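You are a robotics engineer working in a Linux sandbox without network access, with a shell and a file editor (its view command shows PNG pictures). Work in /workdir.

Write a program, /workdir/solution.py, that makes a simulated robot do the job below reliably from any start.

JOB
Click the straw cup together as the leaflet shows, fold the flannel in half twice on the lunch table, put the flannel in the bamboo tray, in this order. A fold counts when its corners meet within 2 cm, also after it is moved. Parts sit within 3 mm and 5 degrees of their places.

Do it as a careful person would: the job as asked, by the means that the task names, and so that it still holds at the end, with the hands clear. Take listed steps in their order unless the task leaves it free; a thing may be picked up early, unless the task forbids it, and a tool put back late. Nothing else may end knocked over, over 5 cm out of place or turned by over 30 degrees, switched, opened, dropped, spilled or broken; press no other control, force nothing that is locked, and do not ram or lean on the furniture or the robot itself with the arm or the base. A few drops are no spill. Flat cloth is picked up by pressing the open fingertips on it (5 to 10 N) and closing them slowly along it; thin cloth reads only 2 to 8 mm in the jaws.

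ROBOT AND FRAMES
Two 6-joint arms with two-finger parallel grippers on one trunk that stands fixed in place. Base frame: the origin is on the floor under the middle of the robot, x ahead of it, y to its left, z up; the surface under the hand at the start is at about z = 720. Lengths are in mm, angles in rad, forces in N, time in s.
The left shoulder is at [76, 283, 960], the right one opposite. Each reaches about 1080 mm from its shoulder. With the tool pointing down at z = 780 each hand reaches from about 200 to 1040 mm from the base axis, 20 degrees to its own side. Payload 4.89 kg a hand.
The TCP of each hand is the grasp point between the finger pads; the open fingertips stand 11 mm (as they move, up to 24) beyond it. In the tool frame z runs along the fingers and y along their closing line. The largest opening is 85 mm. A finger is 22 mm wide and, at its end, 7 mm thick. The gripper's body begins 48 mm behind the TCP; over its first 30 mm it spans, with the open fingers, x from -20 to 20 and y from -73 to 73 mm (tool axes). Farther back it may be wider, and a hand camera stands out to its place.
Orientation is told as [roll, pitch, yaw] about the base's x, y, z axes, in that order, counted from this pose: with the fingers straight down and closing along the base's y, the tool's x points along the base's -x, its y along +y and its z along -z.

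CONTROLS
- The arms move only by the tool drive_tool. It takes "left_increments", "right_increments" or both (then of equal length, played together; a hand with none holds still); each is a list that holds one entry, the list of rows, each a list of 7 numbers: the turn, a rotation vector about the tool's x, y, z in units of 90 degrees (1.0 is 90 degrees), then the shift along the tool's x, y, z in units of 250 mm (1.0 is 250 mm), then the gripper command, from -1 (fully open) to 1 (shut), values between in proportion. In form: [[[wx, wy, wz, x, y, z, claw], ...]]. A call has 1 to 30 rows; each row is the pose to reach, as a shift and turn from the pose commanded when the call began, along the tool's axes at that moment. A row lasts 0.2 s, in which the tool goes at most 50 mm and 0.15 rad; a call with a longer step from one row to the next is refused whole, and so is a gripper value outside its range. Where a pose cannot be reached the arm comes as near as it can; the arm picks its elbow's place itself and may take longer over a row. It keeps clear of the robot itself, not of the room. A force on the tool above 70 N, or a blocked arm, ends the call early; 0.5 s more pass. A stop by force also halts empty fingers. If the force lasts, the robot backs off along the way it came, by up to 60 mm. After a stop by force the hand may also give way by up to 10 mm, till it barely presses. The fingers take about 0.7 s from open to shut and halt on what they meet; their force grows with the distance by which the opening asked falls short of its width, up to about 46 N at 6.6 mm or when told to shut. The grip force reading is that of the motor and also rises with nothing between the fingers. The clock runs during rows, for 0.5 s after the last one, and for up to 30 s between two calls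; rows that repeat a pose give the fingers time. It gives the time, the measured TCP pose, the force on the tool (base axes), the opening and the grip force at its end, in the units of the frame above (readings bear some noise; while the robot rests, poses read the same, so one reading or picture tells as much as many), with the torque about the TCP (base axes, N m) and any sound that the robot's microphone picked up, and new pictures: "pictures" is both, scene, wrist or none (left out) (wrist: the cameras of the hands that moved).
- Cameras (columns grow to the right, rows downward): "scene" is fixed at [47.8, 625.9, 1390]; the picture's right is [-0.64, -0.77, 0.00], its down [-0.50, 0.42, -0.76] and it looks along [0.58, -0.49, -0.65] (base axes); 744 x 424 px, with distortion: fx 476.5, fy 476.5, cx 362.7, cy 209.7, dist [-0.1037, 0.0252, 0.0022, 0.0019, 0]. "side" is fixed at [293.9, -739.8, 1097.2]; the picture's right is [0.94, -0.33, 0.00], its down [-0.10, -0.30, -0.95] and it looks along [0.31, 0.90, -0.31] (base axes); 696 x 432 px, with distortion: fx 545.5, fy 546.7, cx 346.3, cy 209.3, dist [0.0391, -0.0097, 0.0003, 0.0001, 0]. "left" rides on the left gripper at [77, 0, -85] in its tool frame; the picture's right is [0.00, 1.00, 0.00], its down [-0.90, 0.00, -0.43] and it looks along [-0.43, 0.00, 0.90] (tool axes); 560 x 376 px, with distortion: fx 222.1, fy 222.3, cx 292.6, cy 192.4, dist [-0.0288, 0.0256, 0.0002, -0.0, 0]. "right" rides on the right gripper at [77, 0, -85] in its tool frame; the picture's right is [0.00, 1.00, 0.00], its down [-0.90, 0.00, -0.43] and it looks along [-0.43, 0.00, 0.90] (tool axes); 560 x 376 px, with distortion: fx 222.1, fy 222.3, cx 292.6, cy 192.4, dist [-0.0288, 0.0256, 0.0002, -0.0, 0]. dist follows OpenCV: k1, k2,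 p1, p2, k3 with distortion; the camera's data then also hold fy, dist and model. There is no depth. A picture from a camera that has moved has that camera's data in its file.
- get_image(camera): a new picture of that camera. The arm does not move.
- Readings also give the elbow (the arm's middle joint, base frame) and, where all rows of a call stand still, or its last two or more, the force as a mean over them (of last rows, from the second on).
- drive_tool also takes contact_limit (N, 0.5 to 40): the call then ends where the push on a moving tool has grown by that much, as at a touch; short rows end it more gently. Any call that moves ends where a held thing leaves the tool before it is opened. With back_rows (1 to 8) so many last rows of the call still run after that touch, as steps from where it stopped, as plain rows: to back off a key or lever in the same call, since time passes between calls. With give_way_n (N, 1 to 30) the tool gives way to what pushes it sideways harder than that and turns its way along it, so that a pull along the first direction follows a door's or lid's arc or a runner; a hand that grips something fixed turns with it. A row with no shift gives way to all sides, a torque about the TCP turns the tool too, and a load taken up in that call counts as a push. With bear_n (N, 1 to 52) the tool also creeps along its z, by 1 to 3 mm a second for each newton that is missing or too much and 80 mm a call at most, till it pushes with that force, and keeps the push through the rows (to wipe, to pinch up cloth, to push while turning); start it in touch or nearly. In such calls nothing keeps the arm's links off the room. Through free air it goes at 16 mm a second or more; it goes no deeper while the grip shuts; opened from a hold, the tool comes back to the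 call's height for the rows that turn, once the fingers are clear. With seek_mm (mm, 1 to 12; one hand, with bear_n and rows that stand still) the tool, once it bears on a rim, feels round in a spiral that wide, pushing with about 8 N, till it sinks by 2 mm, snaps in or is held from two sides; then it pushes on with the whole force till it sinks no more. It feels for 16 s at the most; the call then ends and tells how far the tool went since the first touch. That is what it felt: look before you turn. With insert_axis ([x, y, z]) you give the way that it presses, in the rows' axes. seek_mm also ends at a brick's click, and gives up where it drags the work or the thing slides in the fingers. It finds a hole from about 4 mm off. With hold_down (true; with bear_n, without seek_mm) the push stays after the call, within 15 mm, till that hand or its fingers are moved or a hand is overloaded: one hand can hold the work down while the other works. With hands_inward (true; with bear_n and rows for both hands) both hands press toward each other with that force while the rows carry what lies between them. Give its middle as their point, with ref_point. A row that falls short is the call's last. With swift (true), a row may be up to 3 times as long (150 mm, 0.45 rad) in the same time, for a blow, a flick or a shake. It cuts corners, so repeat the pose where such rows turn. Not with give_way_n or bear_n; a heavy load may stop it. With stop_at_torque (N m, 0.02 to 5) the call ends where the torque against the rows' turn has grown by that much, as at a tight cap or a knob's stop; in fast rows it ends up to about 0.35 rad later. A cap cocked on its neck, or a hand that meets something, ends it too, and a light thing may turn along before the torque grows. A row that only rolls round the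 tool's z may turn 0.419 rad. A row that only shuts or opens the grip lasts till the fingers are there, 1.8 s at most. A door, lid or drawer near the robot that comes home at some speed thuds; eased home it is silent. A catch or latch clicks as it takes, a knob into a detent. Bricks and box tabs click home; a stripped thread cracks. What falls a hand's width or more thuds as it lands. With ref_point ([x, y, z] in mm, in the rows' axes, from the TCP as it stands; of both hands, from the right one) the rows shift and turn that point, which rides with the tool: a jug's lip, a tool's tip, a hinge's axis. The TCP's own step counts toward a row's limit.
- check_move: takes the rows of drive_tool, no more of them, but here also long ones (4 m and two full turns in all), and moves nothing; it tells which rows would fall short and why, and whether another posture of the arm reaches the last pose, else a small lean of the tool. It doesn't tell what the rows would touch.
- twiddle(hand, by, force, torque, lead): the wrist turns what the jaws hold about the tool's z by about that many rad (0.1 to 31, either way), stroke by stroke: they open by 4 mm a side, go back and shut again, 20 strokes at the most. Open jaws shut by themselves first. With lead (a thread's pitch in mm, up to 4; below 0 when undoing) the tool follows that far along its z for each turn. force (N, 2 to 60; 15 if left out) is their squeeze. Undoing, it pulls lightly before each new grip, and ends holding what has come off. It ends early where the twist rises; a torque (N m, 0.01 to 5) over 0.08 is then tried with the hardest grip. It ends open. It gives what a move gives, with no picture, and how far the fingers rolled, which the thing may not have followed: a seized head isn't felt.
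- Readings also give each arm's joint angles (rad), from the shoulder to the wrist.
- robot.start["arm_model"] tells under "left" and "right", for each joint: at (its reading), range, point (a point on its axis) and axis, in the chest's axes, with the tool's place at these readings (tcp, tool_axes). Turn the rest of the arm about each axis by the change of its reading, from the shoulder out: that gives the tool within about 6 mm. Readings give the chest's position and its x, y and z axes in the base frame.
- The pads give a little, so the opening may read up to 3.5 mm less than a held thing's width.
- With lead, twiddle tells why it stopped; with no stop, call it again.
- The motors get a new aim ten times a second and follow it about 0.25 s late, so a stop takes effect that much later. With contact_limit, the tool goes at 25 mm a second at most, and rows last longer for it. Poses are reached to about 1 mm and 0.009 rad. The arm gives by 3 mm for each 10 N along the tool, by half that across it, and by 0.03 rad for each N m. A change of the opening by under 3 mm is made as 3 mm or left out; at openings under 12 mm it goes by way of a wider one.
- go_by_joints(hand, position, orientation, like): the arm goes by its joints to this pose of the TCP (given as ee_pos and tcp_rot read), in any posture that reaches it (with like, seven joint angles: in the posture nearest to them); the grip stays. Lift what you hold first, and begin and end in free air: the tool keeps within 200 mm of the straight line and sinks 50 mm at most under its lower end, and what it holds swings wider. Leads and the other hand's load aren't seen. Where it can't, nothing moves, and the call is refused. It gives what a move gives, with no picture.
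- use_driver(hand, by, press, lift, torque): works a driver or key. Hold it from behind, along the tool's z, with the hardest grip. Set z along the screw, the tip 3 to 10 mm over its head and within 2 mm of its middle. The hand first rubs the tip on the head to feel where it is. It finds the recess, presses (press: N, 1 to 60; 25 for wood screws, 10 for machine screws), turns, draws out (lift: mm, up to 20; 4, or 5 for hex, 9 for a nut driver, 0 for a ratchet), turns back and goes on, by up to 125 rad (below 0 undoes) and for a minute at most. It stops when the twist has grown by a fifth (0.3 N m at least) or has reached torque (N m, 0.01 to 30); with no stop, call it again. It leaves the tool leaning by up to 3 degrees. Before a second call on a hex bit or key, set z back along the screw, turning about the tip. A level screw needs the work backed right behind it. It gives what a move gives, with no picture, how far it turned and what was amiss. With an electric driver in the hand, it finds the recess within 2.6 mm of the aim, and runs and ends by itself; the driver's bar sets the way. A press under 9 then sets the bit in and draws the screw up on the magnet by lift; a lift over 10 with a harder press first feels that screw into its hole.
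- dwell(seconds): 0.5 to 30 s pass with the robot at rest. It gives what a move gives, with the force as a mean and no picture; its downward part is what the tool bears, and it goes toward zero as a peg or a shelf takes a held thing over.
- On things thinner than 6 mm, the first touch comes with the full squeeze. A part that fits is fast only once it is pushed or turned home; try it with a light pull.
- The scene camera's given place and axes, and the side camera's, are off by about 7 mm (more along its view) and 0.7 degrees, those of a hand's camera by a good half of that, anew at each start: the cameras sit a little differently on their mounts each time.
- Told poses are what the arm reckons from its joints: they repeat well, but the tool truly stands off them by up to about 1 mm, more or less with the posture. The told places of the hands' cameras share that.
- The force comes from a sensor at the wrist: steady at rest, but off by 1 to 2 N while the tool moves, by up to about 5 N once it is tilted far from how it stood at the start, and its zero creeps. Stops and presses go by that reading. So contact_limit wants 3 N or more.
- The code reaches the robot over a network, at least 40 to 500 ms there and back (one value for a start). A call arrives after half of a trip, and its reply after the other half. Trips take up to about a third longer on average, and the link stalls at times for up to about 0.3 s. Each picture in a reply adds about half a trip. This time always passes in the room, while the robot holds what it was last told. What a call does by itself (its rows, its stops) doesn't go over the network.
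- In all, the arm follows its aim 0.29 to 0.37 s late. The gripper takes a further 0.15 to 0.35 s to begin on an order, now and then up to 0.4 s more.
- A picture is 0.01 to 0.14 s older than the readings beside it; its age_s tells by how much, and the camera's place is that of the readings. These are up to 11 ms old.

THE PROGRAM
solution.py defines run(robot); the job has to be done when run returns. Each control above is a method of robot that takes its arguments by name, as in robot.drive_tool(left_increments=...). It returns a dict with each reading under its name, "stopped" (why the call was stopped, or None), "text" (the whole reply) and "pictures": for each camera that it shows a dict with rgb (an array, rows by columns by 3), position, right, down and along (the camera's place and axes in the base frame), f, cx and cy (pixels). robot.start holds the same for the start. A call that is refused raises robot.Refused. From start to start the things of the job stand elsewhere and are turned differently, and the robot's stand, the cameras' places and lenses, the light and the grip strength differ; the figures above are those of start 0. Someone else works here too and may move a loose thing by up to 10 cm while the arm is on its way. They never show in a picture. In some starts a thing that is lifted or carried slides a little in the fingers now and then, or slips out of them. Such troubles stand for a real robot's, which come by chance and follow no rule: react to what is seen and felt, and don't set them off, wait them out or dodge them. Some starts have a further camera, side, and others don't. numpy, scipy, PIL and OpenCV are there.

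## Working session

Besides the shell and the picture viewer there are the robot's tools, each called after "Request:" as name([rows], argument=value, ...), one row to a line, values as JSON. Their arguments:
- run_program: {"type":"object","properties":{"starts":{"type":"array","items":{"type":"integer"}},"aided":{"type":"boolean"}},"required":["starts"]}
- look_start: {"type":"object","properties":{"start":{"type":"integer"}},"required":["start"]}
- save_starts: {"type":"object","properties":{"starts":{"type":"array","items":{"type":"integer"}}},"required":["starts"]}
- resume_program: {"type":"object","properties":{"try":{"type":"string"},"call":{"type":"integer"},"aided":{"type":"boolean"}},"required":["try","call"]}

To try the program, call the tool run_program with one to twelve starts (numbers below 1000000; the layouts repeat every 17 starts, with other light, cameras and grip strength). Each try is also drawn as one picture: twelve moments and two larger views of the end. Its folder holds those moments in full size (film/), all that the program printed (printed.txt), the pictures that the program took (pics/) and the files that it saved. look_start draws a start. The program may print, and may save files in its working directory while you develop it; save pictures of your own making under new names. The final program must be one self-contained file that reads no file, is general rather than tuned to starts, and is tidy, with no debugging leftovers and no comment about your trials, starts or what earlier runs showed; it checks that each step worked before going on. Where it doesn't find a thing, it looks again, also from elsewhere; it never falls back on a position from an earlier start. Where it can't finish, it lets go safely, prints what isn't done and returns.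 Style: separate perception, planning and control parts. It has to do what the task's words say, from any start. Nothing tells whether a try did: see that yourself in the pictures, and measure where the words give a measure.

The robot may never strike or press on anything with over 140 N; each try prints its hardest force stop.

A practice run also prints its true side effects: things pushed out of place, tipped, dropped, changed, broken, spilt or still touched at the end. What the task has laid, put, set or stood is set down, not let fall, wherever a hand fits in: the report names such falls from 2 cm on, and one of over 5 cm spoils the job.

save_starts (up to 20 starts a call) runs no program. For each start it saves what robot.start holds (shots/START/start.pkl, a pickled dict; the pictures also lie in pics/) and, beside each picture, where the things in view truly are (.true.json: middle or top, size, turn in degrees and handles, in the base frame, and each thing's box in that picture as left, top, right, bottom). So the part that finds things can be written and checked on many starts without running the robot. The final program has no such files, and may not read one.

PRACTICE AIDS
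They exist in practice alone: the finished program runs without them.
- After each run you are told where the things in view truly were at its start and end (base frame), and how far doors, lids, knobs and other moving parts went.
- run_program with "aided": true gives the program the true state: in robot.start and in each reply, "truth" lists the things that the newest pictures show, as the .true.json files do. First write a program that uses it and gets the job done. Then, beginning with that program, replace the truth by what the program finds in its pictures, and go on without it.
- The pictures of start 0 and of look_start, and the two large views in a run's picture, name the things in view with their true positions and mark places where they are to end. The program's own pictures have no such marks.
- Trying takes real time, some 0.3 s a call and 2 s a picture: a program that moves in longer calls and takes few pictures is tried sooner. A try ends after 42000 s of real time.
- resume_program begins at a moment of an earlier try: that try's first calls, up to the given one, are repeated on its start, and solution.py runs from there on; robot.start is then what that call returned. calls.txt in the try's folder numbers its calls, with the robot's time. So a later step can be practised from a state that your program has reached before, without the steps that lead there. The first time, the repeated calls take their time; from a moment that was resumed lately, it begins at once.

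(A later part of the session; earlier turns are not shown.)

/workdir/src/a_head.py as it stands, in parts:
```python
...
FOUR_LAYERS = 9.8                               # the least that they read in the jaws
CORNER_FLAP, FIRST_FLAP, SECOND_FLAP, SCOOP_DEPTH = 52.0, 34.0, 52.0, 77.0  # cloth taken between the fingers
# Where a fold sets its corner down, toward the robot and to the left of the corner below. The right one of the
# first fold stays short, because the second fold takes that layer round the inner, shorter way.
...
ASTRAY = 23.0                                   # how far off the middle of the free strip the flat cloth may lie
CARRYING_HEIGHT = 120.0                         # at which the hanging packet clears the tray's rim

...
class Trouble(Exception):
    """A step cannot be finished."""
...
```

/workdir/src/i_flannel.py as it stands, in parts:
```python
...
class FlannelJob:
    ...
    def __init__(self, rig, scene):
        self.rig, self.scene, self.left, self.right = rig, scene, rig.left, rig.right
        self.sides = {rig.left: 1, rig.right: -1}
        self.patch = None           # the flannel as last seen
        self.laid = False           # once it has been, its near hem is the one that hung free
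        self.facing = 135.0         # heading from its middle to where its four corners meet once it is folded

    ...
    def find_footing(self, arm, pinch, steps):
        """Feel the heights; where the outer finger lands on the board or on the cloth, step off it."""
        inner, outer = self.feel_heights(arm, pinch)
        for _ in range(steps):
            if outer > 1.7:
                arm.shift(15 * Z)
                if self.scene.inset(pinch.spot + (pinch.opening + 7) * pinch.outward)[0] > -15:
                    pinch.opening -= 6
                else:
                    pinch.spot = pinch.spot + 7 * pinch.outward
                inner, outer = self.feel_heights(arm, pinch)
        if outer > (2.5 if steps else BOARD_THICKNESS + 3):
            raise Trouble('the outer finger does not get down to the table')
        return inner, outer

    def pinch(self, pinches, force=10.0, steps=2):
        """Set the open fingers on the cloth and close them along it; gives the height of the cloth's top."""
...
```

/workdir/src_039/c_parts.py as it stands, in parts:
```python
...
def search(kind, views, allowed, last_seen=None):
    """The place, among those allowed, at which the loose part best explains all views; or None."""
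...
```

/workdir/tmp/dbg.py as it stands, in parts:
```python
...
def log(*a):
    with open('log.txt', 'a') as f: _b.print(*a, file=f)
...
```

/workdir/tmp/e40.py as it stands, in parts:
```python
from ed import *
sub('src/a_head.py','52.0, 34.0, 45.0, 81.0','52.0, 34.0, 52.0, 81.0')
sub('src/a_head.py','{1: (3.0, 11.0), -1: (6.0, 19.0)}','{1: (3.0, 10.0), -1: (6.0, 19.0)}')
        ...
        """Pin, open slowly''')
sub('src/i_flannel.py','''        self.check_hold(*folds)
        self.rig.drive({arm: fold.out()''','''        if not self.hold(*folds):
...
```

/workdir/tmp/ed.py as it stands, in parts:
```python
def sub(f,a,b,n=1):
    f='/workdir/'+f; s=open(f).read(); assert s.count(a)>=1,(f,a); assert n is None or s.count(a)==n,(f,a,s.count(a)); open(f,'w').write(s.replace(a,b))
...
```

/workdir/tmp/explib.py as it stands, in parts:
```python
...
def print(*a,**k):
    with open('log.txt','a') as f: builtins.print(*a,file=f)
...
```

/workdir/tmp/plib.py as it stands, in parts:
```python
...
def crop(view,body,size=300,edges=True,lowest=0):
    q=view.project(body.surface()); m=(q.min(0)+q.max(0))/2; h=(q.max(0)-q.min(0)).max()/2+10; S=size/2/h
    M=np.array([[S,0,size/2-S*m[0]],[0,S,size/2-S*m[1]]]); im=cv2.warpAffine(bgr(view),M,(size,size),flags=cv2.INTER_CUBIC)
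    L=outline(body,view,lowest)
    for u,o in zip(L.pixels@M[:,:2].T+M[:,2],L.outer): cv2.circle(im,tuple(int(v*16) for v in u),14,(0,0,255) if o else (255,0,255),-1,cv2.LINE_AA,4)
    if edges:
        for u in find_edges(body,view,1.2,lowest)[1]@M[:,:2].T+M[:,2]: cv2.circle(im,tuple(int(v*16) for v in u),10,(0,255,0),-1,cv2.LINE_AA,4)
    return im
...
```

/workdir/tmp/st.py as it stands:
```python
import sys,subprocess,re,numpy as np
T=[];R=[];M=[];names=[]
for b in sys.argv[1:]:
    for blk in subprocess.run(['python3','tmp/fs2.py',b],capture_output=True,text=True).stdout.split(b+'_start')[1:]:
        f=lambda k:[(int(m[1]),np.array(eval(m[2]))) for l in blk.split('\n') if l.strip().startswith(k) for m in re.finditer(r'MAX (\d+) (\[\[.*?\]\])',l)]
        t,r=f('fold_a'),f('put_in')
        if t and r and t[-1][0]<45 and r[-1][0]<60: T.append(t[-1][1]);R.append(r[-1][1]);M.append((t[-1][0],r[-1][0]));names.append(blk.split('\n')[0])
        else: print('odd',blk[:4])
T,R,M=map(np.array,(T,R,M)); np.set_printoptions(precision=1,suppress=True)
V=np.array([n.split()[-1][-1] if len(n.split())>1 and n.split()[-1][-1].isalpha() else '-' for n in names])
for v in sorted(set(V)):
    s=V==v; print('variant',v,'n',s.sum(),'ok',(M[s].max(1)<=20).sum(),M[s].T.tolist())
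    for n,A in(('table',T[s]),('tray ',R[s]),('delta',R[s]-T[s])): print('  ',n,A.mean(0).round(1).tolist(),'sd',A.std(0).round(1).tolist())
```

```bash
cd /workdir; python3 tmp/fs2.py 043; python3 tmp/st.py 043; ls runs/043_start379 runs/043_start379/pics; cat runs/043_start379/log.txt | tail -40
```

```text
043_start376 2L 
   spread: (0.35 y164 t54) (0.39 y11 t51) f10/-0 g4.8 f3/-1 g6.9 (1.0 y-6 t11 [294,294,297,299]r6) 
   fold_o: f4/-1 f5/-1 g3.7 z23,13 g-3,7 s-5,33 t29 [295,144,299,145]r10 
   fold_a: f7/-1 g6.4 MAX 7 [[3,0],[7,-1],[3,-5]] z[3,10,16,33] t37 [151,152,153,141]r11 
   put_in: f13/-1 g12.0 MAX 17 [[-3,-1],[-1,4],[5,-12]] z[8,14,19,24] t35 [145,148,149,152]r14
043_start378 4L 
   spread: (0.38 y117 t55) (0.42 y-39 t51) f4/-0 g4.8 f4/-1 g6.0 (1.0 y-40 t12 [293,298,298,298]r7) 
   fold_o: f4/-0 f5/-0 g2.4 z19,13 g5,5 s-3,30 t31 [288,144,302,147]r8 
   fold_a: f7/-0 g7.7 MAX 9 [[6,0],[7,6],[8,-3]] z[3,8,14,30] t34 [154,150,151,149]r8 
   put_in: f13/-1 g8.8 MAX 20 [[4,4],[1,13],[13,-3]] z[3,8,12,23] t34 [160,149,150,154]r15 f13/-1 g11.2 MAX 22 [[3,10],[-5,13],[7,-5]] z[8,12,17,22] t34 [149,157,156,165]r17
043_start379 5M 
   spread: (0.36 y213 t55) (0.41 y72 t51) f4/-0 g6.1 f3/-0 g4.6 (0.99 y45 t12 [292,293,294,300]r9) 
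   fold_o: SLIDE (1.0 y68 t12 [301,288,299,298]r8) f5/-1 f5/-0 g2.3 z21,15 g-2,0 s-5,34 t37 [297,142,299,145]r8 
   fold_a: f6/-1 g6.8 MAX 7 [[2,-2],[-2,-1],[0,5]] z[3,10,15,28] t36 [140,153,153,150]r8 
   put_in: f13/-1 g9.9 MAX 113 [[-35,108],[-40,103],[-22,87]] z[8,8,14,12] t38 [154,137,158,219]r22 !!nel hangs over the rim
043_start380 6L 
   spread: (0.37 y216 t55) (0.41 y68 t51) f4/-1 g4.5 f3/-1 g5.6 (1.0 y46 t11 [294,297,297,299]r7) 
   fold_o: f4/-1 f4/-1 g2.5 z14,14 g2,3 s-2,33 t28 [291,143,299,144]r6 
   fold_a: f7/-1 g6.7 MAX 10 [[3,-2],[-1,-2],[2,-10]] z[3,9,16,30] t35 [146,149,140,145]r7 
   put_in: f13/-1 g12.0 MAX 18 [[3,6],[-2,6],[7,-10]] z[8,13,19,28] t34 [153,151,160,155]r13
043_start382 8L 
   spread: (0.38 y266 t55) (0.41 y111 t50) f4/-0 g4.8 f4/-0 g7.0 (1.0 y144 t11 [296,298,297,299]r10) 
   fold_o: SLIDE (1.0 y122 t10 [299,300,300,292]r10) f5/-0 f4/-0 g2.6 z15,15 g0,5 s-7,32 t41 [295,142,303,146]r8 
   fold_a: f7/-0 g6.7 MAX 13 [[2,-8],[5,-7],[0,5]] z[3,9,14,31] t44 [138,152,146,146]r8 
   put_in: f14/-0 g11.5 MAX 16 [[1,-8],[-3,-16],[-2,-5]] z[8,14,20,25] t47 [146,158,151,129]r13
043_start383 9M 
   spread: (0.38 y67 t55) (0.42 y-84 t50) f4/-0 g3.6 f4/-1 g5.6 (1.0 y-86 t12 [292,301,297,295]r8) 
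   fold_o: f5/-0 f5/-0 g2.4 z16,15 g0,5 s-1,34 t27 [294,146,298,143]r9 
   fold_a: f8/-0 g6.4 MAX 4 [[2,-1],[0,-1],[-2,-3]] z[3,9,18,33] t42 [138,151,138,139]r5 
   put_in: f13/-1 g10.4 MAX 10 [[-2,6],[-2,10],[-3,0]] z[8,12,17,30] t44 [160,151,143,148]r7
043_start384 10L 
   spread: (0.37 y164 t55) (0.41 y17 t50) f4/-1 g3.6 f4/-0 g3.6 (1.0 y-9 t12 [294,298,298,298]r7) 
   fold_o: SLIDE (1.0 y11 t10 [302,290,299,298]r5) f5/0 f5/-1 g3.6 z21,13 g-3,9 s-3,33 t27 [301,144,299,145]r9 
   fold_a: f8/-0 g6.0 MAX 12 [[1,1],[5,8],[0,-3]] z[3,10,15,33] t37 [157,149,151,140]r8 
   put_in: f14/-1 g10.8 MAX 18 [[7,10],[4,18],[8,5]] z[8,15,20,24] t37 [169,156,159,143]r10
043_start385 11M 
   spread: (0.38 y117 t55) (0.39 y-35 t51) f4/-1 g3.5 f4/-1 g5.6 (1.0 y-5 t10 [297,298,297,298]r8) 
   fold_o: SLIDE (0.99 y-28 t9 [300,300,300,291]r9) f5/-0 f4/-1 g3.5 z20,20 g-4,5 s-5,34 t26 [296,143,304,145]r9 
   fold_a: f8/-0 g6.4 MAX 7 [[-2,-3],[4,-6],[0,-6]] z[3,9,15,32] t40 [146,146,140,145]r6 
   put_in: f13/-1 g11.2 MAX 12 [[-3,6],[-2,3],[1,-5]] z[8,13,19,27] t40 [157,148,150,154]r12
043_start386 12L 
   spread: (0.37 y268 t55) (0.41 y110 t52) f4/-0 g5.1 f4/-0 g6.1 (0.99 y82 t11 [294,291,295,301]r7) 
   fold_o: SLIDE (1.0 y110 t11 [301,286,298,300]r6) f5/-0 f5/-0 g4.0 z24,13 g-4,6 s-1,29 t29 [298,143,301,145]r7 
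   fold_a: f7/-0 g7.6 MAX 17 [[1,5],[2,17],[0,3]] z[3,9,12,33] t37 [154,149,152,143]r8 
   put_in: f14/-1 g10.8 MAX 20 [[3,6],[4,20],[8,1]] z[8,15,15,34] t40 [168,153,142,138]r13
043_start387 13M 
   spread: (0.38 y167 t55) (0.39 y24 t50) f4/-0 g5.3 f3/-1 g7.1 (0.99 y9 t15 [295,291,297,295]r9) 
   fold_o: f5/-0 f5/-0 g2.8 z17,16 g0,10 s-1,39 t30 [293,142,297,146]r12 
   fold_a: f7/-1 g7.1 MAX 9 [[2,0],[7,-7],[3,-4]] z[3,9,15,34] t41 [141,156,139,147]r8 
   put_in: f13/-1 g12.7 MAX 8 [[-1,1],[0,-7],[1,-6]] z[8,14,19,25] t44 [156,144,151,143]r7
043_start388 14L 
   spread: (0.36 y117 t55) (0.37 y-42 t49) f5/0 g4.8 f4/1 g5.2 (1.0 y-58 t12 [295,292,295,301]r7) 
   fold_o: SLIDE (1.0 y-38 t12 [301,287,300,301]r7) f5/0 f6/0 g3.6 z23,15 g-5,3 s-2,32 t34 [297,142,298,145]r8 
   fold_a: f8/1 g7.2 MAX 7 [[-1,3],[-2,-3],[-3,1]] z[3,11,16,33] t41 [141,158,142,148]r6 
   put_in: f14/-0 g12.0 MAX 18 [[14,3],[11,-7],[17,-6]] z[8,14,21,25] t45 [168,149,143,150]r22
043_start389 15M 
   spread: (0.36 y215 t55) (0.39 y62 t53) f5/-1 g4.0 f4/-1 g6.4 (1.0 y24 t11 [295,295,298,299]r6) 
   fold_o: SLIDE (1.0 y64 t10 [300,288,299,299]r5) f5/0 f5/-1 g3.5 z17,17 g0,12 s2,28 t24 [303,148,298,144]r13 
   fold_a: f8/-0 g7.9 MAX 10 [[2,2],[10,3],[1,1]] z[3,9,15,34] t43 [139,152,141,143]r8 
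   put_in: f14/-1 g10.8 MAX 7 [[-6,3],[0,-1],[-5,5]] z[8,13,17,29] t43 [140,152,147,142]r4
odd 379 
variant L n 7 ok 6 [[7, 9, 10, 13, 12, 17, 7], [17, 22, 18, 16, 18, 20, 18]]
   table [[2.1, -0.1], [3.3, 2.6], [1.4, -1.7]] sd [[2.0, 3.8], [3.4, 7.6], [3.2, 4.7]]
   tray  [[4.0, 3.7], [1.1, 5.4], [7.1, -4.6]] sd [[4.9, 6.0], [5.1, 12.2], [5.2, 5.5]]
   delta [[1.9, 3.9], [-2.1, 2.9], [5.7, -2.9]] sd [[6.4, 4.5], [7.7, 6.4], [6.9, 5.5]]
variant M n 4 ok 4 [[4, 7, 9, 10], [10, 12, 8, 7]]
   table [[1.0, -0.5], [5.2, -2.8], [0.5, -3.0]] sd [[1.7, 1.8], [3.7, 4.0], [1.8, 2.5]]
   tray  [[-3.0, 4.0], [-1.0, 1.2], [-1.5, -1.5]] sd [[1.9, 2.1], [1.0, 6.2], [2.6, 4.4]]
   delta [[-4.0, 4.5], [-6.2, 4.0], [-2.0, 1.5]] sd [[2.5, 3.6], [2.9, 6.2], [2.5, 2.3]]
runs/043_start379:
calls.txt
film
film.png
log.txt
pics
printed.txt
solution.py

runs/043_start379/pics:
000_left.json
000_left.png
000_right.json
000_right.png
000_scene.json
000_scene.png
000_side.json
000_side.png
002_right.json
002_right.png
003_right.json
003_right.png
008_right.json
008_right.png
010_right.json
010_right.png
011_right.json
011_right.png
013_right.json
013_right.png
015_right.json
015_right.png
016_right.json
016_right.png
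020_right.json
020_right.png
027_right.json
027_right.png
029_right.json
029_right.png
030_right.json
030_right.png
033_left.json
033_left.png
040_left.json
040_left.png
041_left.json
041_left.png
072_right.json
072_right.png
079_right.json
079_right.png
104_right.json
104_right.png
120_right.json
120_right.png
123_left.json
123_left.png
124_left.json
124_left.png
129_left.json
129_left.png
131_left.json
131_left.png
132_left.json
132_left.png
133_left.json
133_left.png
134_left.json
134_left.png
135_left.json
135_left.png
136_left.json
136_left.png
138_left.json
138_left.png
139_left.json
139_left.png
140_left.json
140_left.png
141_left.json
141_left.png
142_left.json
142_left.png
   318.2 l n12 [547.0, 190.4, 3.0] > [547.2, 189.4, 19.3] y50 l7 F[-1.3, 0.4, 1.6] g85.1/1.0 3.5 stopped in row 9 (left hand): the force on the tool changed by as much as w 
   319.5 l n2 [546.7, 190.6, 25.5] > [546.6, 190.7, 25.2] y50 l16 F[-0.5, -1.0, -1.7] g85.1/0.0  
   320.8 l n12 [546.7, 190.6, -9.5] > [546.6, 190.9, 23.5] y50 l16 F[0.4, -0.4, -2.0] g85.1/0.0 3.5 stopped in row 3 (left hand): the force on the tool changed by as much as w 
<< feel_heights  (13.25, -0.78)
   327.8 l n30 [560.7, 178.9, 25.2] > [559.7, 179.8, 28.5] y50 l17 F[-3.7, 3.3, 7.4] g39.5/2.5 wrist  
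   CLOTH peek [[550.0, 184.0, 3.0], [549.0, 192.0, 25.0], [548.0, 187.0, 16.0], [546.0, 183.0, 10.0]] open 0.24 top 50.0 c [598.0, 149.0] max 9
   334.4 l n25 [567.4, 173.3, 27.6] > [567.6, 173.4, 29.5] y50 l30 F[0.1, -0.3, 2.5] g10.3/35.6 wrist  
   CLOTH peek [[573.0, 166.0, 8.0], [567.0, 181.0, 32.0], [567.0, 172.0, 22.0], [569.0, 164.0, 11.0]] open 0.23 top 51.0 c [601.0, 147.0] max 17
   335.8 l n2 [567.4, 173.3, 42.6] > [567.6, 173.5, 42.4] y50 l30 F[-0.5, -0.2, -2.9] g9.9/35.2 wrist  
   CLOTH peek [[572.0, 166.0, 21.0], [567.0, 181.0, 45.0], [566.0, 172.0, 35.0], [569.0, 164.0, 25.0]] open 0.23 top 64.0 c [601.0, 147.0] max 17
<< pinch  13.25
   338.2 l n7 [577.4, 164.9, 61.7] > [577.9, 164.8, 61.5] y50 l10 F[0.5, -0.3, -1.3] g9.1/32.0 wrist  
   CLOTH peek [[569.0, 168.0, 37.0], [580.0, 170.0, 68.0], [573.0, 166.0, 57.0], [569.0, 164.0, 45.0]] open 0.22 top 86.0 c [598.0, 151.0] max 13
   340.6 l n7 [578.2, 237.5, 111.7] > [578.5, 237.6, 111.7] y22 l10 F[-0.9, -1.8, -0.4] g9.1/32.0 wrist  
   CLOTH peek [[572.0, 245.0, 87.0], [583.0, 242.0, 119.0], [576.0, 241.0, 107.0], [571.0, 241.0, 95.0]] open 0.18 top 137.0 c [580.0, 224.0] max 12
   343.1 l n7 [617.2, 305.7, 111.7] > [617.4, 306.2, 111.5] y-11 l10 F[-1.0, -0.1, -0.6] g9.1/31.5 wrist  
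   CLOTH peek [[617.0, 317.0, 86.0], [624.0, 307.0, 118.0], [618.0, 310.0, 106.0], [614.0, 313.0, 95.0]] open 0.19 top 137.0 c [605.0, 287.0] max 12
   345.5 l n7 [677.4, 369.0, 111.7] > [677.1, 369.9, 110.8] y-40 l10 F[-0.8, -0.4, -1.4] g9.1/31.4 wrist  
   CLOTH peek [[647.0, 448.0, 8.0], [683.0, 367.0, 118.0], [680.0, 372.0, 106.0], [678.0, 377.0, 94.0]] open 0.21 top 136.0 c [662.0, 357.0] max 89
   347.4 l n4 [713.7, 409.1, 58.7] > [713.6, 409.4, 57.8] y-40 l10 F[-1.1, -0.6, -0.2] g9.1/31.0 wrist  
   CLOTH peek [[648.0, 467.0, 8.0], [720.0, 406.0, 65.0], [717.0, 412.0, 53.0], [714.0, 416.0, 41.0]] open 0.25 top 83.0 c [686.0, 383.0] max 94
   350.4 l n10 [731.6, 430.5, 105.6] > [731.0, 431.3, 104.9] y-40 l10 F[-1.1, 0.2, -0.8] g70.7/0.1 wrist  
   CLOTH peek [[648.0, 467.0, 8.0], [737.0, 477.0, 12.0], [758.0, 466.0, 14.0], [761.0, 472.0, 8.0]] open 0.31 top 38.0 c [689.0, 389.0] max 113
>> find_tray
   353.4 l n10 [745.4, 416.1, 305.1] > [744.8, 417.4, 304.4] y-0 l8 F[-0.6, -0.2, -0.1] g85.1/0.1 wrist  
<< find_rectangle (.) Rect([700.0, 384.5, 18.0] 2.5)
<< find_tray  Rect([700.0, 384.5, 18.0] 2.5)
   TRUE tray ([705.0, 381.0, 729.0], 4.0)
>> observe left [700.0, 384.5, 18.0] 12 300
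   356.2 l n7 [764.4, 384.5, 205.1] > [764.3, 385.2, 204.6] y0 l8 F[-1.1, -0.3, 0.2] g85.1/0.1 wrist  
<< find_flannel . Patch(whole False area 0.301 c [687.0, 391.0] hd 14.0 sides [155.0, 140.0, 157.0, 217.0] rag 27 corners [[551.0, 420.0], [652.0, 303.0], [788.0, 338.0], [756.0, 492.0]] tips [[578.2, 416.9], [642.2, 304.1], [785.8, 340.9], [753.1, 472.1]])
   358.3 l n5 [751.0, 391.3, 240.1] > [750.9, 392.0, 239.4] y-0 l8 F[-0.4, -0.4, -0.5] g85.1/0.0 wrist  
<< find_flannel . Patch(whole True area 0.303 c [686.0, 391.0] hd 14.0 sides [154.0, 137.0, 158.0, 219.0] rag 22 corners [[550.0, 415.0], [656.0, 303.0], [788.0, 338.0], [755.0, 493.0]] tips [[568.8, 410.0], [643.1, 304.1], [786.1, 340.8], [753.6, 472.5]])
<< observe  Patch(whole True area 0.303 c [686.0, 391.0] hd 14.0 sides [154.0, 137.0, 158.0, 219.0] rag 22 corners [[550.0, 415.0], [656.0, 303.0], [788.0, 338.0], [755.0, 493.0]] tips [[568.8, 410.0], [643.1, 304.1], [786.1, 340.8], [753.6, 472.5]])
   CLOTH seen [[648.0, 467.0, 8.0], [737.0, 477.0, 12.0], [758.0, 466.0, 14.0], [761.0, 472.0, 8.0]] open 0.31 top 38.0 c [689.0, 389.0] max 113
<< carry_to_tray  Rect([700.0, 384.5, 18.0] 2.5)
!! put_in_tray: the flannel hangs over the rim
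>> let_go
>> let_go
REAL 999
```

```bash
cd /workdir; cat > tmp/sc.py <<'E'
import sys,glob,re,numpy as np
for b in sys.argv[1:]:
  for d in sorted(glob.glob(f'/workdir/runs/{b}_start*')):
    L=open(d+'/log.txt').read().split('\n'); var=[l for l in L if l.startswith('VAR')]
    i=[k for k,l in enumerate(L) if l.startswith('>> put_in_tray')]
    if not i: print(d[-12:],'none'); continue
    pre=[re.findall(r'-?\d+\.\d+',l) for l in L[:i[0]] if l.startswith('<< feel')]
    out=[]; seen=[l for l in L[:i[0]] if l.startswith('   CLOTH seen')][-1]
    for k in range(i[0],len(L)):
        l=L[k]
        if l.startswith('<< feel'): out.append('f'+'/'.join(re.findall(r'-?\d+\.\d+',l)))
        if l.startswith('<< pinch'):
            g=[re.search(r' g([\d.]+/[\d.]+)',x)[1] for x in L[k:k+12] if re.match(r'   [\d.]+ l n',x)]
            g0=[re.search(r' g([\d.]+)/',x)[1] for x in L[k-5:k] if re.match(r'   [\d.]+ l n',x)]
            out.append('g'+g0[-1]+'>'+g[0]+'>'+g[1])
        if l.startswith('   CLOTH seen'): out.append('MAX'+l.split('max')[1])
    print(d[-12:],var[0][4:] if var else '', 'outer',[p[1] for p in pre[-3:]],'max',seen.split('max')[1],' '.join(out))
E
python3 tmp/sc.py 039 040 041 042 043
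```

```text
039_start323 none
039_start324 none
039_start325 none
039_start326 none
039_start328 none
039_start329 none
039_start334 none
039_start335 none
039_start336 none
039_start337 none
039_start338 none
039_start339 none
040_start340 0 outer ['-0.51', '-0.71', '-0.72'] max  8 f12.95/-0.98 g12.1>11.2/35.6>10.9/35.5 MAX 19
040_start341 1 outer ['-0.31', '-0.31', '-0.12'] max  13 f13.45/-0.78 g12.0>11.1/31.2>11.1/30.4 MAX 29
040_start342 2 outer ['-0.21', '-1.11', '-0.22'] max  10 f14.75/-0.18 g12.1>11.5/23.6>11.2/22.6 MAX 14
040_start343 3 outer ['0.49', '-0.61', '0.78'] max  11 f14.15/0.02 g12.5>12.2/43.2>12.2/42.8 MAX 19
040_start344 4 outer ['-0.31', '-0.21', '-0.32'] max  9 f12.85/-0.68 g11.6>11.2/43.5>11.2/42.3 MAX 12
040_start345 5 outer ['-1.41', '-0.51', '-1.72'] max  18 f13.05/-1.38 g11.2>10.8/31.1>10.8/30.3 MAX 31
040_start346 6 outer ['-0.41', '-0.81', '-0.52'] max  15 f13.85/-0.68 g10.4>10.1/45.7>9.7/45.9 MAX 26
040_start347 7 outer ['-0.11', '0.09', '-0.02'] max  7 f14.15/-0.88 g10.9>9.9/35.5>9.6/35.8 MAX 21
040_start348 8 outer ['0.09', '-0.41', '-0.32'] max  9 f13.45/-0.38 g12.5>11.7/39.2>11.2/38.5 MAX 10
040_start349 9 outer ['-0.61', '-0.61', '-0.92'] max  6 f12.75/-0.78 g11.9>11.5/27.8>11.5/28.1 MAX 15
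040_start350 10 outer ['-0.41', '-0.51', '-0.32'] max  11 f13.85/-0.98 g10.9>10.4/33.6>10.0/32.8 MAX 17
040_start351 11 outer ['-0.01', '0.39', '-0.22'] max  8 f13.95/-0.48 g12.8>12.4/25.9>12.0/24.9 MAX 23
041_start352 12 outer ['-0.11', '-0.61', '-0.42'] max  7 f14.75/1.32 g11.5>11.2/26.9>11.2/26.7 MAX 198
041_start353 13 outer ['-0.41', '-0.61', '-0.42'] max  13 f13.45/-0.38 g12.9>10.5/34.1>10.1/32.7 MAX 20
041_start354 14 outer ['-0.41', '-0.01', '-0.32'] max  15 f13.35/-0.98 g12.0>11.5/29.2>11.2/28.9 MAX 20
041_start355 15 outer ['-0.31', '-0.41', '-0.32'] max  9 f14.15/-0.68 g11.6>11.2/29.9>11.2/28.6 MAX 14
041_start356 16 outer ['-0.11', '-0.21', '-0.32'] max  8 f13.65/-0.88 g11.1>10.8/34.0>10.8/33.7 MAX 19
041_start357 0 outer ['0.09', '0.19', '-0.32'] max  19 f14.65/-0.58 g13.2>11.5/43.8>11.1/44.1 MAX 17
041_start358 1 outer ['-0.41', '-0.71', '-0.62'] max  15 f14.15/-0.68 g12.3>11.6/26.3>11.6/26.3 MAX 16
041_start359 2 outer ['-0.21', '0.59', '-0.32'] max  6 f13.35/-0.68 g11.6>10.8/36.5>10.8/36.6 MAX 19
041_start360 3 outer ['0.39', '-1.01', '0.08'] max  14 f14.35/0.02 g10.8>10.3/48.2>10.0/47.8 MAX 21
041_start361 4 outer ['-0.41', '-0.51', '-0.62'] max  10 f14.05/-0.18 g11.5>11.2/37.8>11.2/37.1 MAX 15
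041_start362 5 outer ['-0.21', '-0.41', '-0.52'] max  10 f14.25/-0.88 g11.7>10.5/37.1>9.9/36.7 MAX 19
041_start363 6 outer ['-0.41', '-0.31', '-0.92'] max  24 f14.45/-0.88 g13.7>13.3/32.9>11.9/27.9 MAX 21
042_start365 8 B outer ['0.09', '-0.11', '-0.12'] max  7 f13.65/-0.66 g11.2>9.9/43.7>9.7/43.7 MAX 14
042_start366 9 C outer ['-0.41', '-0.01', '-0.42'] max  13 f14.80/-0.66 g8.4>7.6/33.1>7.6/32.9 MAX 22
042_start367 10 B outer ['-0.51', '-0.11', '-0.62'] max  21 f13.65/-0.76 g9.2>8.4/36.2>70.8/0.0 MAX 22 f12.95/-0.86 g10.4>9.5/38.9>70.3/0.1 MAX 27 f13.85/-0.66 g10.9>10.4/44.5>10.1/43.2 MAX 25
042_start368 11 C outer ['-0.41', '-0.31', '-0.22'] max  9 f15.00/-0.66 g8.4>7.6/32.3>7.6/32.1 MAX 14
042_start369 12 B outer ['-0.61', '-0.61', '-0.72'] max  8 f13.65/-0.96 g9.6>9.6/40.8>70.4/0.0 MAX 15 f13.15/-0.96 g11.2>9.9/37.5>9.9/37.5 MAX 19
042_start370 13 C outer ['-0.41', '-0.21', '-0.62'] max  10 f14.00/-0.76 g7.6>6.9/40.1>70.3/0.1 MAX 11 f13.60/-0.86 g7.6>6.9/40.7>70.0/0.0 MAX 10 f13.80/-0.86 g7.6>6.9/40.7>6.9/40.8 MAX 21
042_start371 14 B outer ['-0.01', '-0.71', '0.08'] max  18 f14.25/-0.86 g10.5>10.0/34.6>10.0/34.6 MAX 24
042_start372 15 C outer ['-0.21', '-0.61', '-0.42'] max  11 f14.30/-0.56 g7.7>6.8/38.9>70.0/0.0 MAX 10 f14.50/-0.66 g7.7>6.8/38.3>70.0/0.1 MAX 9 f13.80/-0.86 g8.0>7.1/31.2>7.1/31.6 MAX 25
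042_start373 16 B outer ['0.09', '-0.31', '-0.22'] max  12 f13.95/-0.46 g10.1>8.7/25.9>70.5/0.0 MAX 11 f14.15/-0.16 g9.7>9.1/32.3>70.9/0.1 MAX 13 f13.65/-0.46 g10.4>9.7/24.4>9.7/22.8 MAX 207
042_start374 0 B outer ['-0.31', '-0.21', '-0.42'] max  10 f13.45/-0.66 g9.9>9.6/35.8>69.9/0.1 MAX 10 f13.25/-0.56 g10.7>10.7/39.9>10.7/40.3 MAX 19
042_start375 1 C outer ['-0.21', '-0.41', '-0.62'] max  9 f13.90/-0.76 g8.0>7.3/33.5>7.3/32.6 MAX 14
042_start377 3 C outer ['-0.51', '-0.21', '-0.52'] max  7 f14.40/-0.56 g8.3>7.7/38.9>7.7/38.5 MAX 21
043_start376 2 L outer ['-0.71', '-0.51', '-0.72'] max  7 f12.95/-1.28 g12.0>9.9/36.6>9.7/36.6 MAX 17
043_start378 4 L outer ['-0.41', '-0.41', '-0.32'] max  9 f13.25/-0.88 g8.8>8.3/39.8>70.0/0.8 MAX 20 f13.05/-0.88 g11.2>10.9/34.8>10.9/33.7 MAX 22
043_start379 5 M outer ['-0.51', '-0.21', '-0.62'] max  7 f13.25/-0.78 g9.9>9.1/32.0>9.1/32.0 MAX 113
043_start380 6 L outer ['-1.31', '-0.61', '-1.42'] max  10 f12.95/-1.48 g12.0>10.4/43.6>10.4/43.6 MAX 18
043_start382 8 L outer ['-0.21', '-0.41', '-0.22'] max  13 f13.55/-0.38 g11.5>11.2/35.1>10.9/34.3 MAX 16
043_start383 9 M outer ['-0.41', '-0.31', '-0.42'] max  4 f13.35/-0.88 g10.4>9.9/48.2>9.9/49.0 MAX 10
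043_start384 10 L outer ['0.09', '-0.81', '-0.02'] max  12 f13.55/-0.68 g10.8>10.5/39.3>10.5/39.4 MAX 18
043_start385 11 M outer ['-0.21', '-0.71', '-0.42'] max  7 f13.15/-1.08 g11.2>10.9/40.4>10.9/39.9 MAX 12
043_start386 12 L outer ['-0.11', '-0.11', '-0.22'] max  17 f13.65/-0.68 g10.8>10.1/27.0>10.1/26.9 MAX 20
043_start387 13 M outer ['-0.21', '-0.21', '-0.62'] max  9 f13.25/-0.98 g12.7>12.1/24.3>12.1/23.5 MAX 8
043_start388 14 L outer ['0.49', '0.39', '0.68'] max  7 f13.85/-0.08 g12.0>10.8/30.4>10.8/29.5 MAX 18
043_start389 15 M outer ['0.09', '-0.71', '-0.42'] max  10 f13.75/-0.68 g10.8>10.8/36.8>10.3/37.0 MAX 7
```

```bash
cd /workdir; python3 -c "
from PIL import Image
import glob
rows=[]
for s in ('379','385','378'):
    fs=sorted(glob.glob(f'runs/043_start{s}/pics/*_left.png'))
    print([f[-12:-9] for f in fs])
    n=[f for f in fs if int(f[-12:-9])>100][2:6]
    rows.append(n)
W,H=400,300
m=Image.new('RGB',(W*4,H*3))
for r,n in enumerate(rows):
    for c,f in enumerate(n):
        m.paste(Image.open(f).crop((152,120,432,330)).resize((W,H),Image.LANCZOS),(c*W,r*H))
m.save('tmp/m.png')
"; python3 tmp/pk4.py 043 379 385 378 387
```

```text
['000', '033', '040', '041', '123', '124', '129', '131', '132', '133', '134', '135', '136', '138', '139', '140', '141', '142']
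['000', '033', '040', '041', '122', '123', '128', '130', '131', '132', '133', '134', '135', '136', '138', '139', '140']
['000', '075', '081', '082', '152', '153', '158', '159', '161', '162', '163', '164', '168', '174', '175', '176', '177', '179', '180', '181', '182', '183', '184']
378 VAR 4 L
  peek g85.2/0.2   z 251 y  -0 l0  B -172 -130    3 |   -1   -6    5 |    5   -7   11 |   -4   -8   27 | c -233  -62
  peek g37.6/2.0   z  29 y  50 l17 B    9    3    4 |    2   -4    4 |    3    1   10 |   11  -12   60 | c  -50   -0
  peek g9.2/41.8   z  30 y  50 l30 B   -9    3    8 |    4   -3    6 |    7    2   11 |   30  -13   57 | c  -44    0
  peek g8.8/41.6   z  42 y  50 l30 B   -9    3   21 |    3   -4    5 |    6    2   10 |   29  -14   56 | c  -43    1
  peek g8.3/39.8   z  62 y  50 l9  B    9    2   37 |   -3   -4    9 |   -4    2   15 |  -15  -13   63 | c  -24    1
  peek g70.0/0.8   z  39 y  50 l10 B   42   -3    3 |   -9    2   28 |  -11    9   40 |  -11  -10   49 | c  -44    1
  peek g70.0/0.1   z  87 y  50 l10 B   42   -3    3 |    5   -0    5 |   11    8    9 |    6  -12   20 | c  -43    1
  seen g84.8/0.1   z 250 y  -0 l0  B -175 -135    3 |    3   -4    5 |   13   -3    9 |   -5  -12   20 | c -227  -67
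  peek g84.8/0.1   z  54 y  52 l7  B   24    0    3 |    5   -0    5 |   10    8    9 |    6  -11   20 | c  -62    1
  peek g38.8/1.2   z  29 y  52 l17 B    9   -1    3 |    1    2    7 |    2   10    9 |    6  -10   20 | c  -46    1
  peek g11.6/36.4  z  29 y  52 l30 B   -7   -1    9 |    2    2    4 |    3   10    5 |    9  -10   16 | c  -40    1
  peek g11.2/36.5  z  43 y  52 l30 B   -7   -1   23 |    2    2    3 |    4   10    5 |    9  -10   15 | c  -40    1
  peek g10.9/34.8  z  61 y  52 l9  B    8   -1   43 |   -2    2    5 |   -1   10    6 |   -4  -10   18 | c  -22    0
  peek g10.9/33.7  z  78 y  28 l10 B    8   -0   60 |   -2    1    5 |   -1   10    5 |   -4  -10   18 | c  -17   -0
  peek g10.9/33.9  z  79 y   3 l10 B    8   -0   60 |   -2    1    5 |   -2   11    6 |   -4   -9   18 | c  -21   -3
  peek g10.9/33.8  z  58 y -15 l10 B    7    0   40 |   -2    1    5 |   -1   11    6 |   -4   -9   18 | c  -25   -2
  peek g70.7/0.0   z 105 y -15 l10 B   46   -4    8 |    9    5    4 |    6   13    9 |    1   -9   14 | c  -44   -1
  seen g70.7/0.0   z 105 y -15 l10 B   46   -4    8 |    9    5    4 |    6   13    9 |    1   -9   14 | c  -44   -1
379 VAR 5 M
  peek g85.1/0.1   z 251 y   1 l0  B -177 -123    3 |   -2   -2    7 |   -1    2   12 |    5   -1   25 | c -237  -48
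  peek g39.5/2.5   z  28 y  50 l17 B   10   -3    3 |    2   -3    7 |    3    1   13 |    6    5   22 | c  -49    1
  peek g10.3/35.6  z  30 y  50 l30 B   -9   -2    8 |    2   -4    3 |    8    1   14 |   14    8   24 | c  -43    1
  peek g9.9/35.2   z  42 y  50 l30 B   -8   -3   21 |    1   -3    4 |    8    1   14 |   13    8   24 | c  -43    1
  peek g9.1/32.0   z  62 y  50 l10 B    9   -3   37 |   -3   -3    8 |   -4    1   20 |   -7    9   31 | c  -24    2
  peek g9.1/32.0   z 112 y  22 l10 B    9   -3   87 |   -3   -2    8 |   -5    2   20 |   -7    9   32 | c  -13   -4
  peek g9.1/31.5   z 112 y -11 l10 B   11   -2   86 |   -4   -2    9 |   -7    2   20 |   -8    9   32 | c  -21   -9
  peek g9.1/31.4   z 111 y -40 l10 B   40  -73    8 |  -34   69   86 |  -37   74   98 |  -39   80  110 | c  -20   -3
  peek g9.1/31.0   z  58 y -40 l10 B    2  -87    8 |    3   83   33 |    2   88   45 |   -0   94   57 | c  -38   -4
  peek g70.7/0.1   z 105 y -40 l10 B  -26  -87    8 |   76   83    0 |   70   85    6 |   65   62    4 | c  -59   -5
  seen g70.7/0.1   z 105 y -40 l10 B  -26  -87    8 |   76   83    0 |   70   85    6 |   65   62    4 | c  -59   -5
385 VAR 11 M
  peek g84.8/0.0   z  54 y  47 l6  B   36    1    3 |   -4   -1    6 |   -2   -6   12 |   -5   -4   29 | c  -61    4
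  peek g38.7/2.3   z  28 y  47 l17 B   10    1    4 |    2   -1    5 |    3   -7   10 |   14   -7   55 | c  -44    3
  peek g11.5/40.8  z  30 y  47 l31 B   -8    1    8 |    4   -1    6 |    6   -7    9 |   32  -13   61 | c  -39    4
  peek g11.2/40.4  z  43 y  47 l30 B   -7    0   21 |    3    0    6 |    5   -6    9 |   31  -12   61 | c  -39    4
  peek g10.9/40.4  z  62 y  47 l9  B    7    0   42 |   -2    1    8 |   -0   -6   10 |  -17  -12   64 | c  -22    4
  peek g10.9/39.9  z 112 y  39 l10 B    8    1   92 |   -3    0    8 |   -1   -6   10 |  -18  -12   63 | c   -8    2
  peek g10.9/40.1  z 111 y  30 l10 B    8    0   91 |   -3    1    8 |   -2   -7   10 |  -18  -14   64 | c   -8    2
  peek g10.9/39.4  z 112 y  23 l10 B    8    1   92 |   -3   -0    8 |   -1   -7   10 |  -18  -12   63 | c  -11    2
  peek g10.9/39.6  z  59 y  23 l10 B    7    1   39 |   -2    0    8 |   -1   -7   10 |  -17  -13   63 | c  -25    3
  peek g70.1/0.0   z 106 y  22 l10 B   50   -4    8 |    3    7    5 |    1    4   11 |   -3   -4   19 | c  -43    2
  seen g84.8/0.2   z 205 y  -0 l8  B   89 -108    8 |    5    5    5 |    2    3   11 |   -4   -3   19 | c    5  -66
387 VAR 13 M
  peek g85.2/0.1   z 250 y   0 l0  B -190 -149    3 |   -0   -2    6 |   -8   -5   12 |   -5   -2   31 | c -243  -71
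  peek g40.0/2.1   z  29 y  56 l17 B   10    8    3 |    3   -3    6 |    4  -11   12 |   10   -5   33 | c  -46    5
  peek g12.7/26.3  z  29 y  56 l31 B   -7    7    7 |    3   -2    5 |    7  -11   10 |   33   -4   53 | c  -39    5
  peek g12.7/26.3  z  42 y  56 l30 B   -7    7   19 |    4   -1    6 |    6  -10   11 |   33   -4   54 | c  -40    5
  peek g12.1/24.3  z  62 y  56 l10 B    8    8   40 |   -0   -2    6 |   -1  -11   12 |  -11   -8   66 | c  -21    5
  peek g12.1/23.5  z 111 y  23 l10 B    8    8   90 |   -0   -2    6 |   -2  -12   12 |  -12  -10   65 | c  -11    5
  peek g12.1/23.1  z 111 y -16 l10 B    8    9   90 |   -1   -2    6 |   -1  -11   12 |  -12  -13   65 | c  -10    6
  peek g12.1/23.6  z 111 y -50 l10 B    8   10   90 |   -0   -3    6 |   -1  -11   12 |  -11  -16   65 | c  -11    6
  peek g12.1/23.3  z  59 y -50 l10 B    8   10   37 |   -1   -2    6 |   -2  -11   12 |  -11  -16   65 | c  -26    7
  peek g70.4/0.1   z 106 y -50 l10 B   51   -1    8 |    0    1    6 |   -5   -4   11 |   -4   -5   17 | c  -45    7
  seen g70.4/0.1   z 106 y -50 l10 B   51   -1    8 |    0    1    6 |   -5   -4   11 |   -4   -5   17 | c  -45    7
```

View /workdir/tmp/m.png

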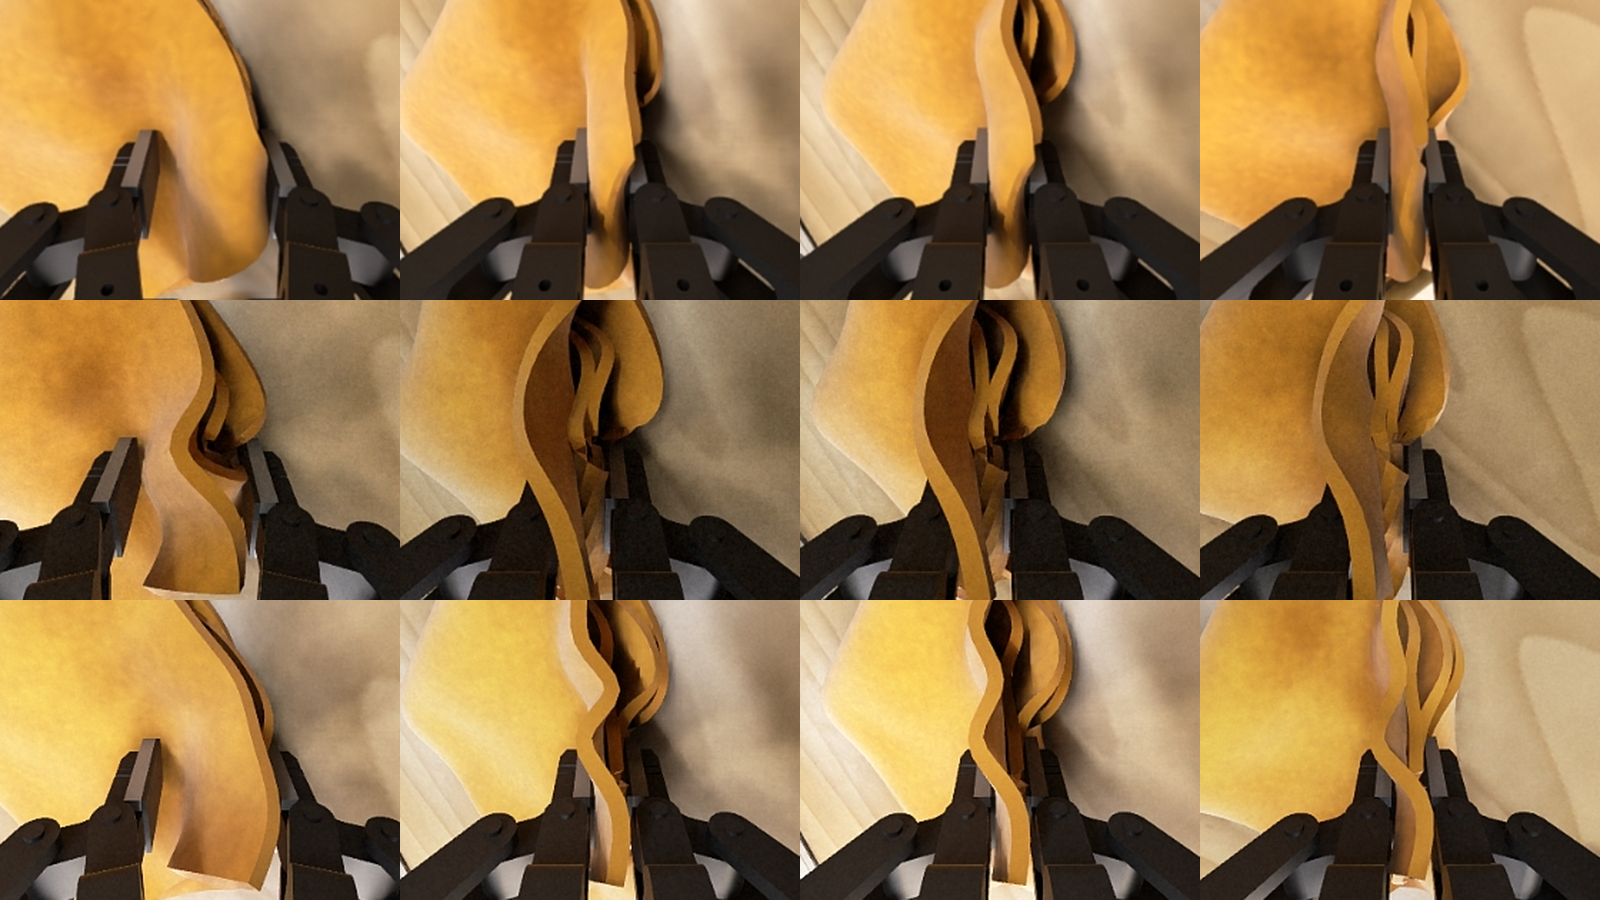

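```bash
cd /workdir; cp -r src src_043; cd tmp; cat > e1.py <<'E'
from ed import *
sub('src/a_head.py',"""CORNER_FLAP, FIRST_FLAP, SECOND_FLAP, SCOOP_DEPTH = 52.0, 34.0, 52.0, 77.0  # cloth taken between the fingers
""","""# How much cloth is taken between the fingers: to lift it, for the two folds, and to carry the packet.
CORNER_FLAP, FIRST_FLAP, SECOND_FLAP, SCOOP_DEPTH = 52.0, 34.0, 52.0, 80.0
""")
sub('src/a_head.py',"CARRYING_HEIGHT = 120.0                         # at which the hanging packet clears the tray's rim",
"CARRYING_HEIGHT = 75.0                          # of the packet's corner, while its far end trails")
sub('src/i_flannel.py',"""        self.facing = 135.0 ""","""        self.floor = {}             # the table's level as each hand's outer finger last felt it
        self.facing = 135.0 """)
sub('src/i_flannel.py',"            if outer > 1.7:\n","            if outer > self.floor.get(arm, .7) + 1.1:\n")
sub('src/i_flannel.py',"""            raise Trouble('the outer finger does not get down to the table')
""","""            raise Trouble('the outer finger does not get down to the table')
        if steps:
            self.floor[arm] = outer
""")
E
python3 e1.py; cat > var.py <<'E'


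_CAP = 800
_PEEK = {'carry_to_tray'}
def _variant(k):
    log('VAR', k, 'M')
E
cd ..; python3 tmp/build.py dbg && python3 tmp/mock.py 3 | tail -3; python3 tmp/build.py dbg nocup var
```

```text
2114 lines
3 time 568 calls 212 pics 54 {'holder': [545.0, -478.0, 7.0], 'mouthpiece': [545.0, -478.0, 120.0], 'cover': [545.0, -478.0, 90.0]}
2140 lines
```

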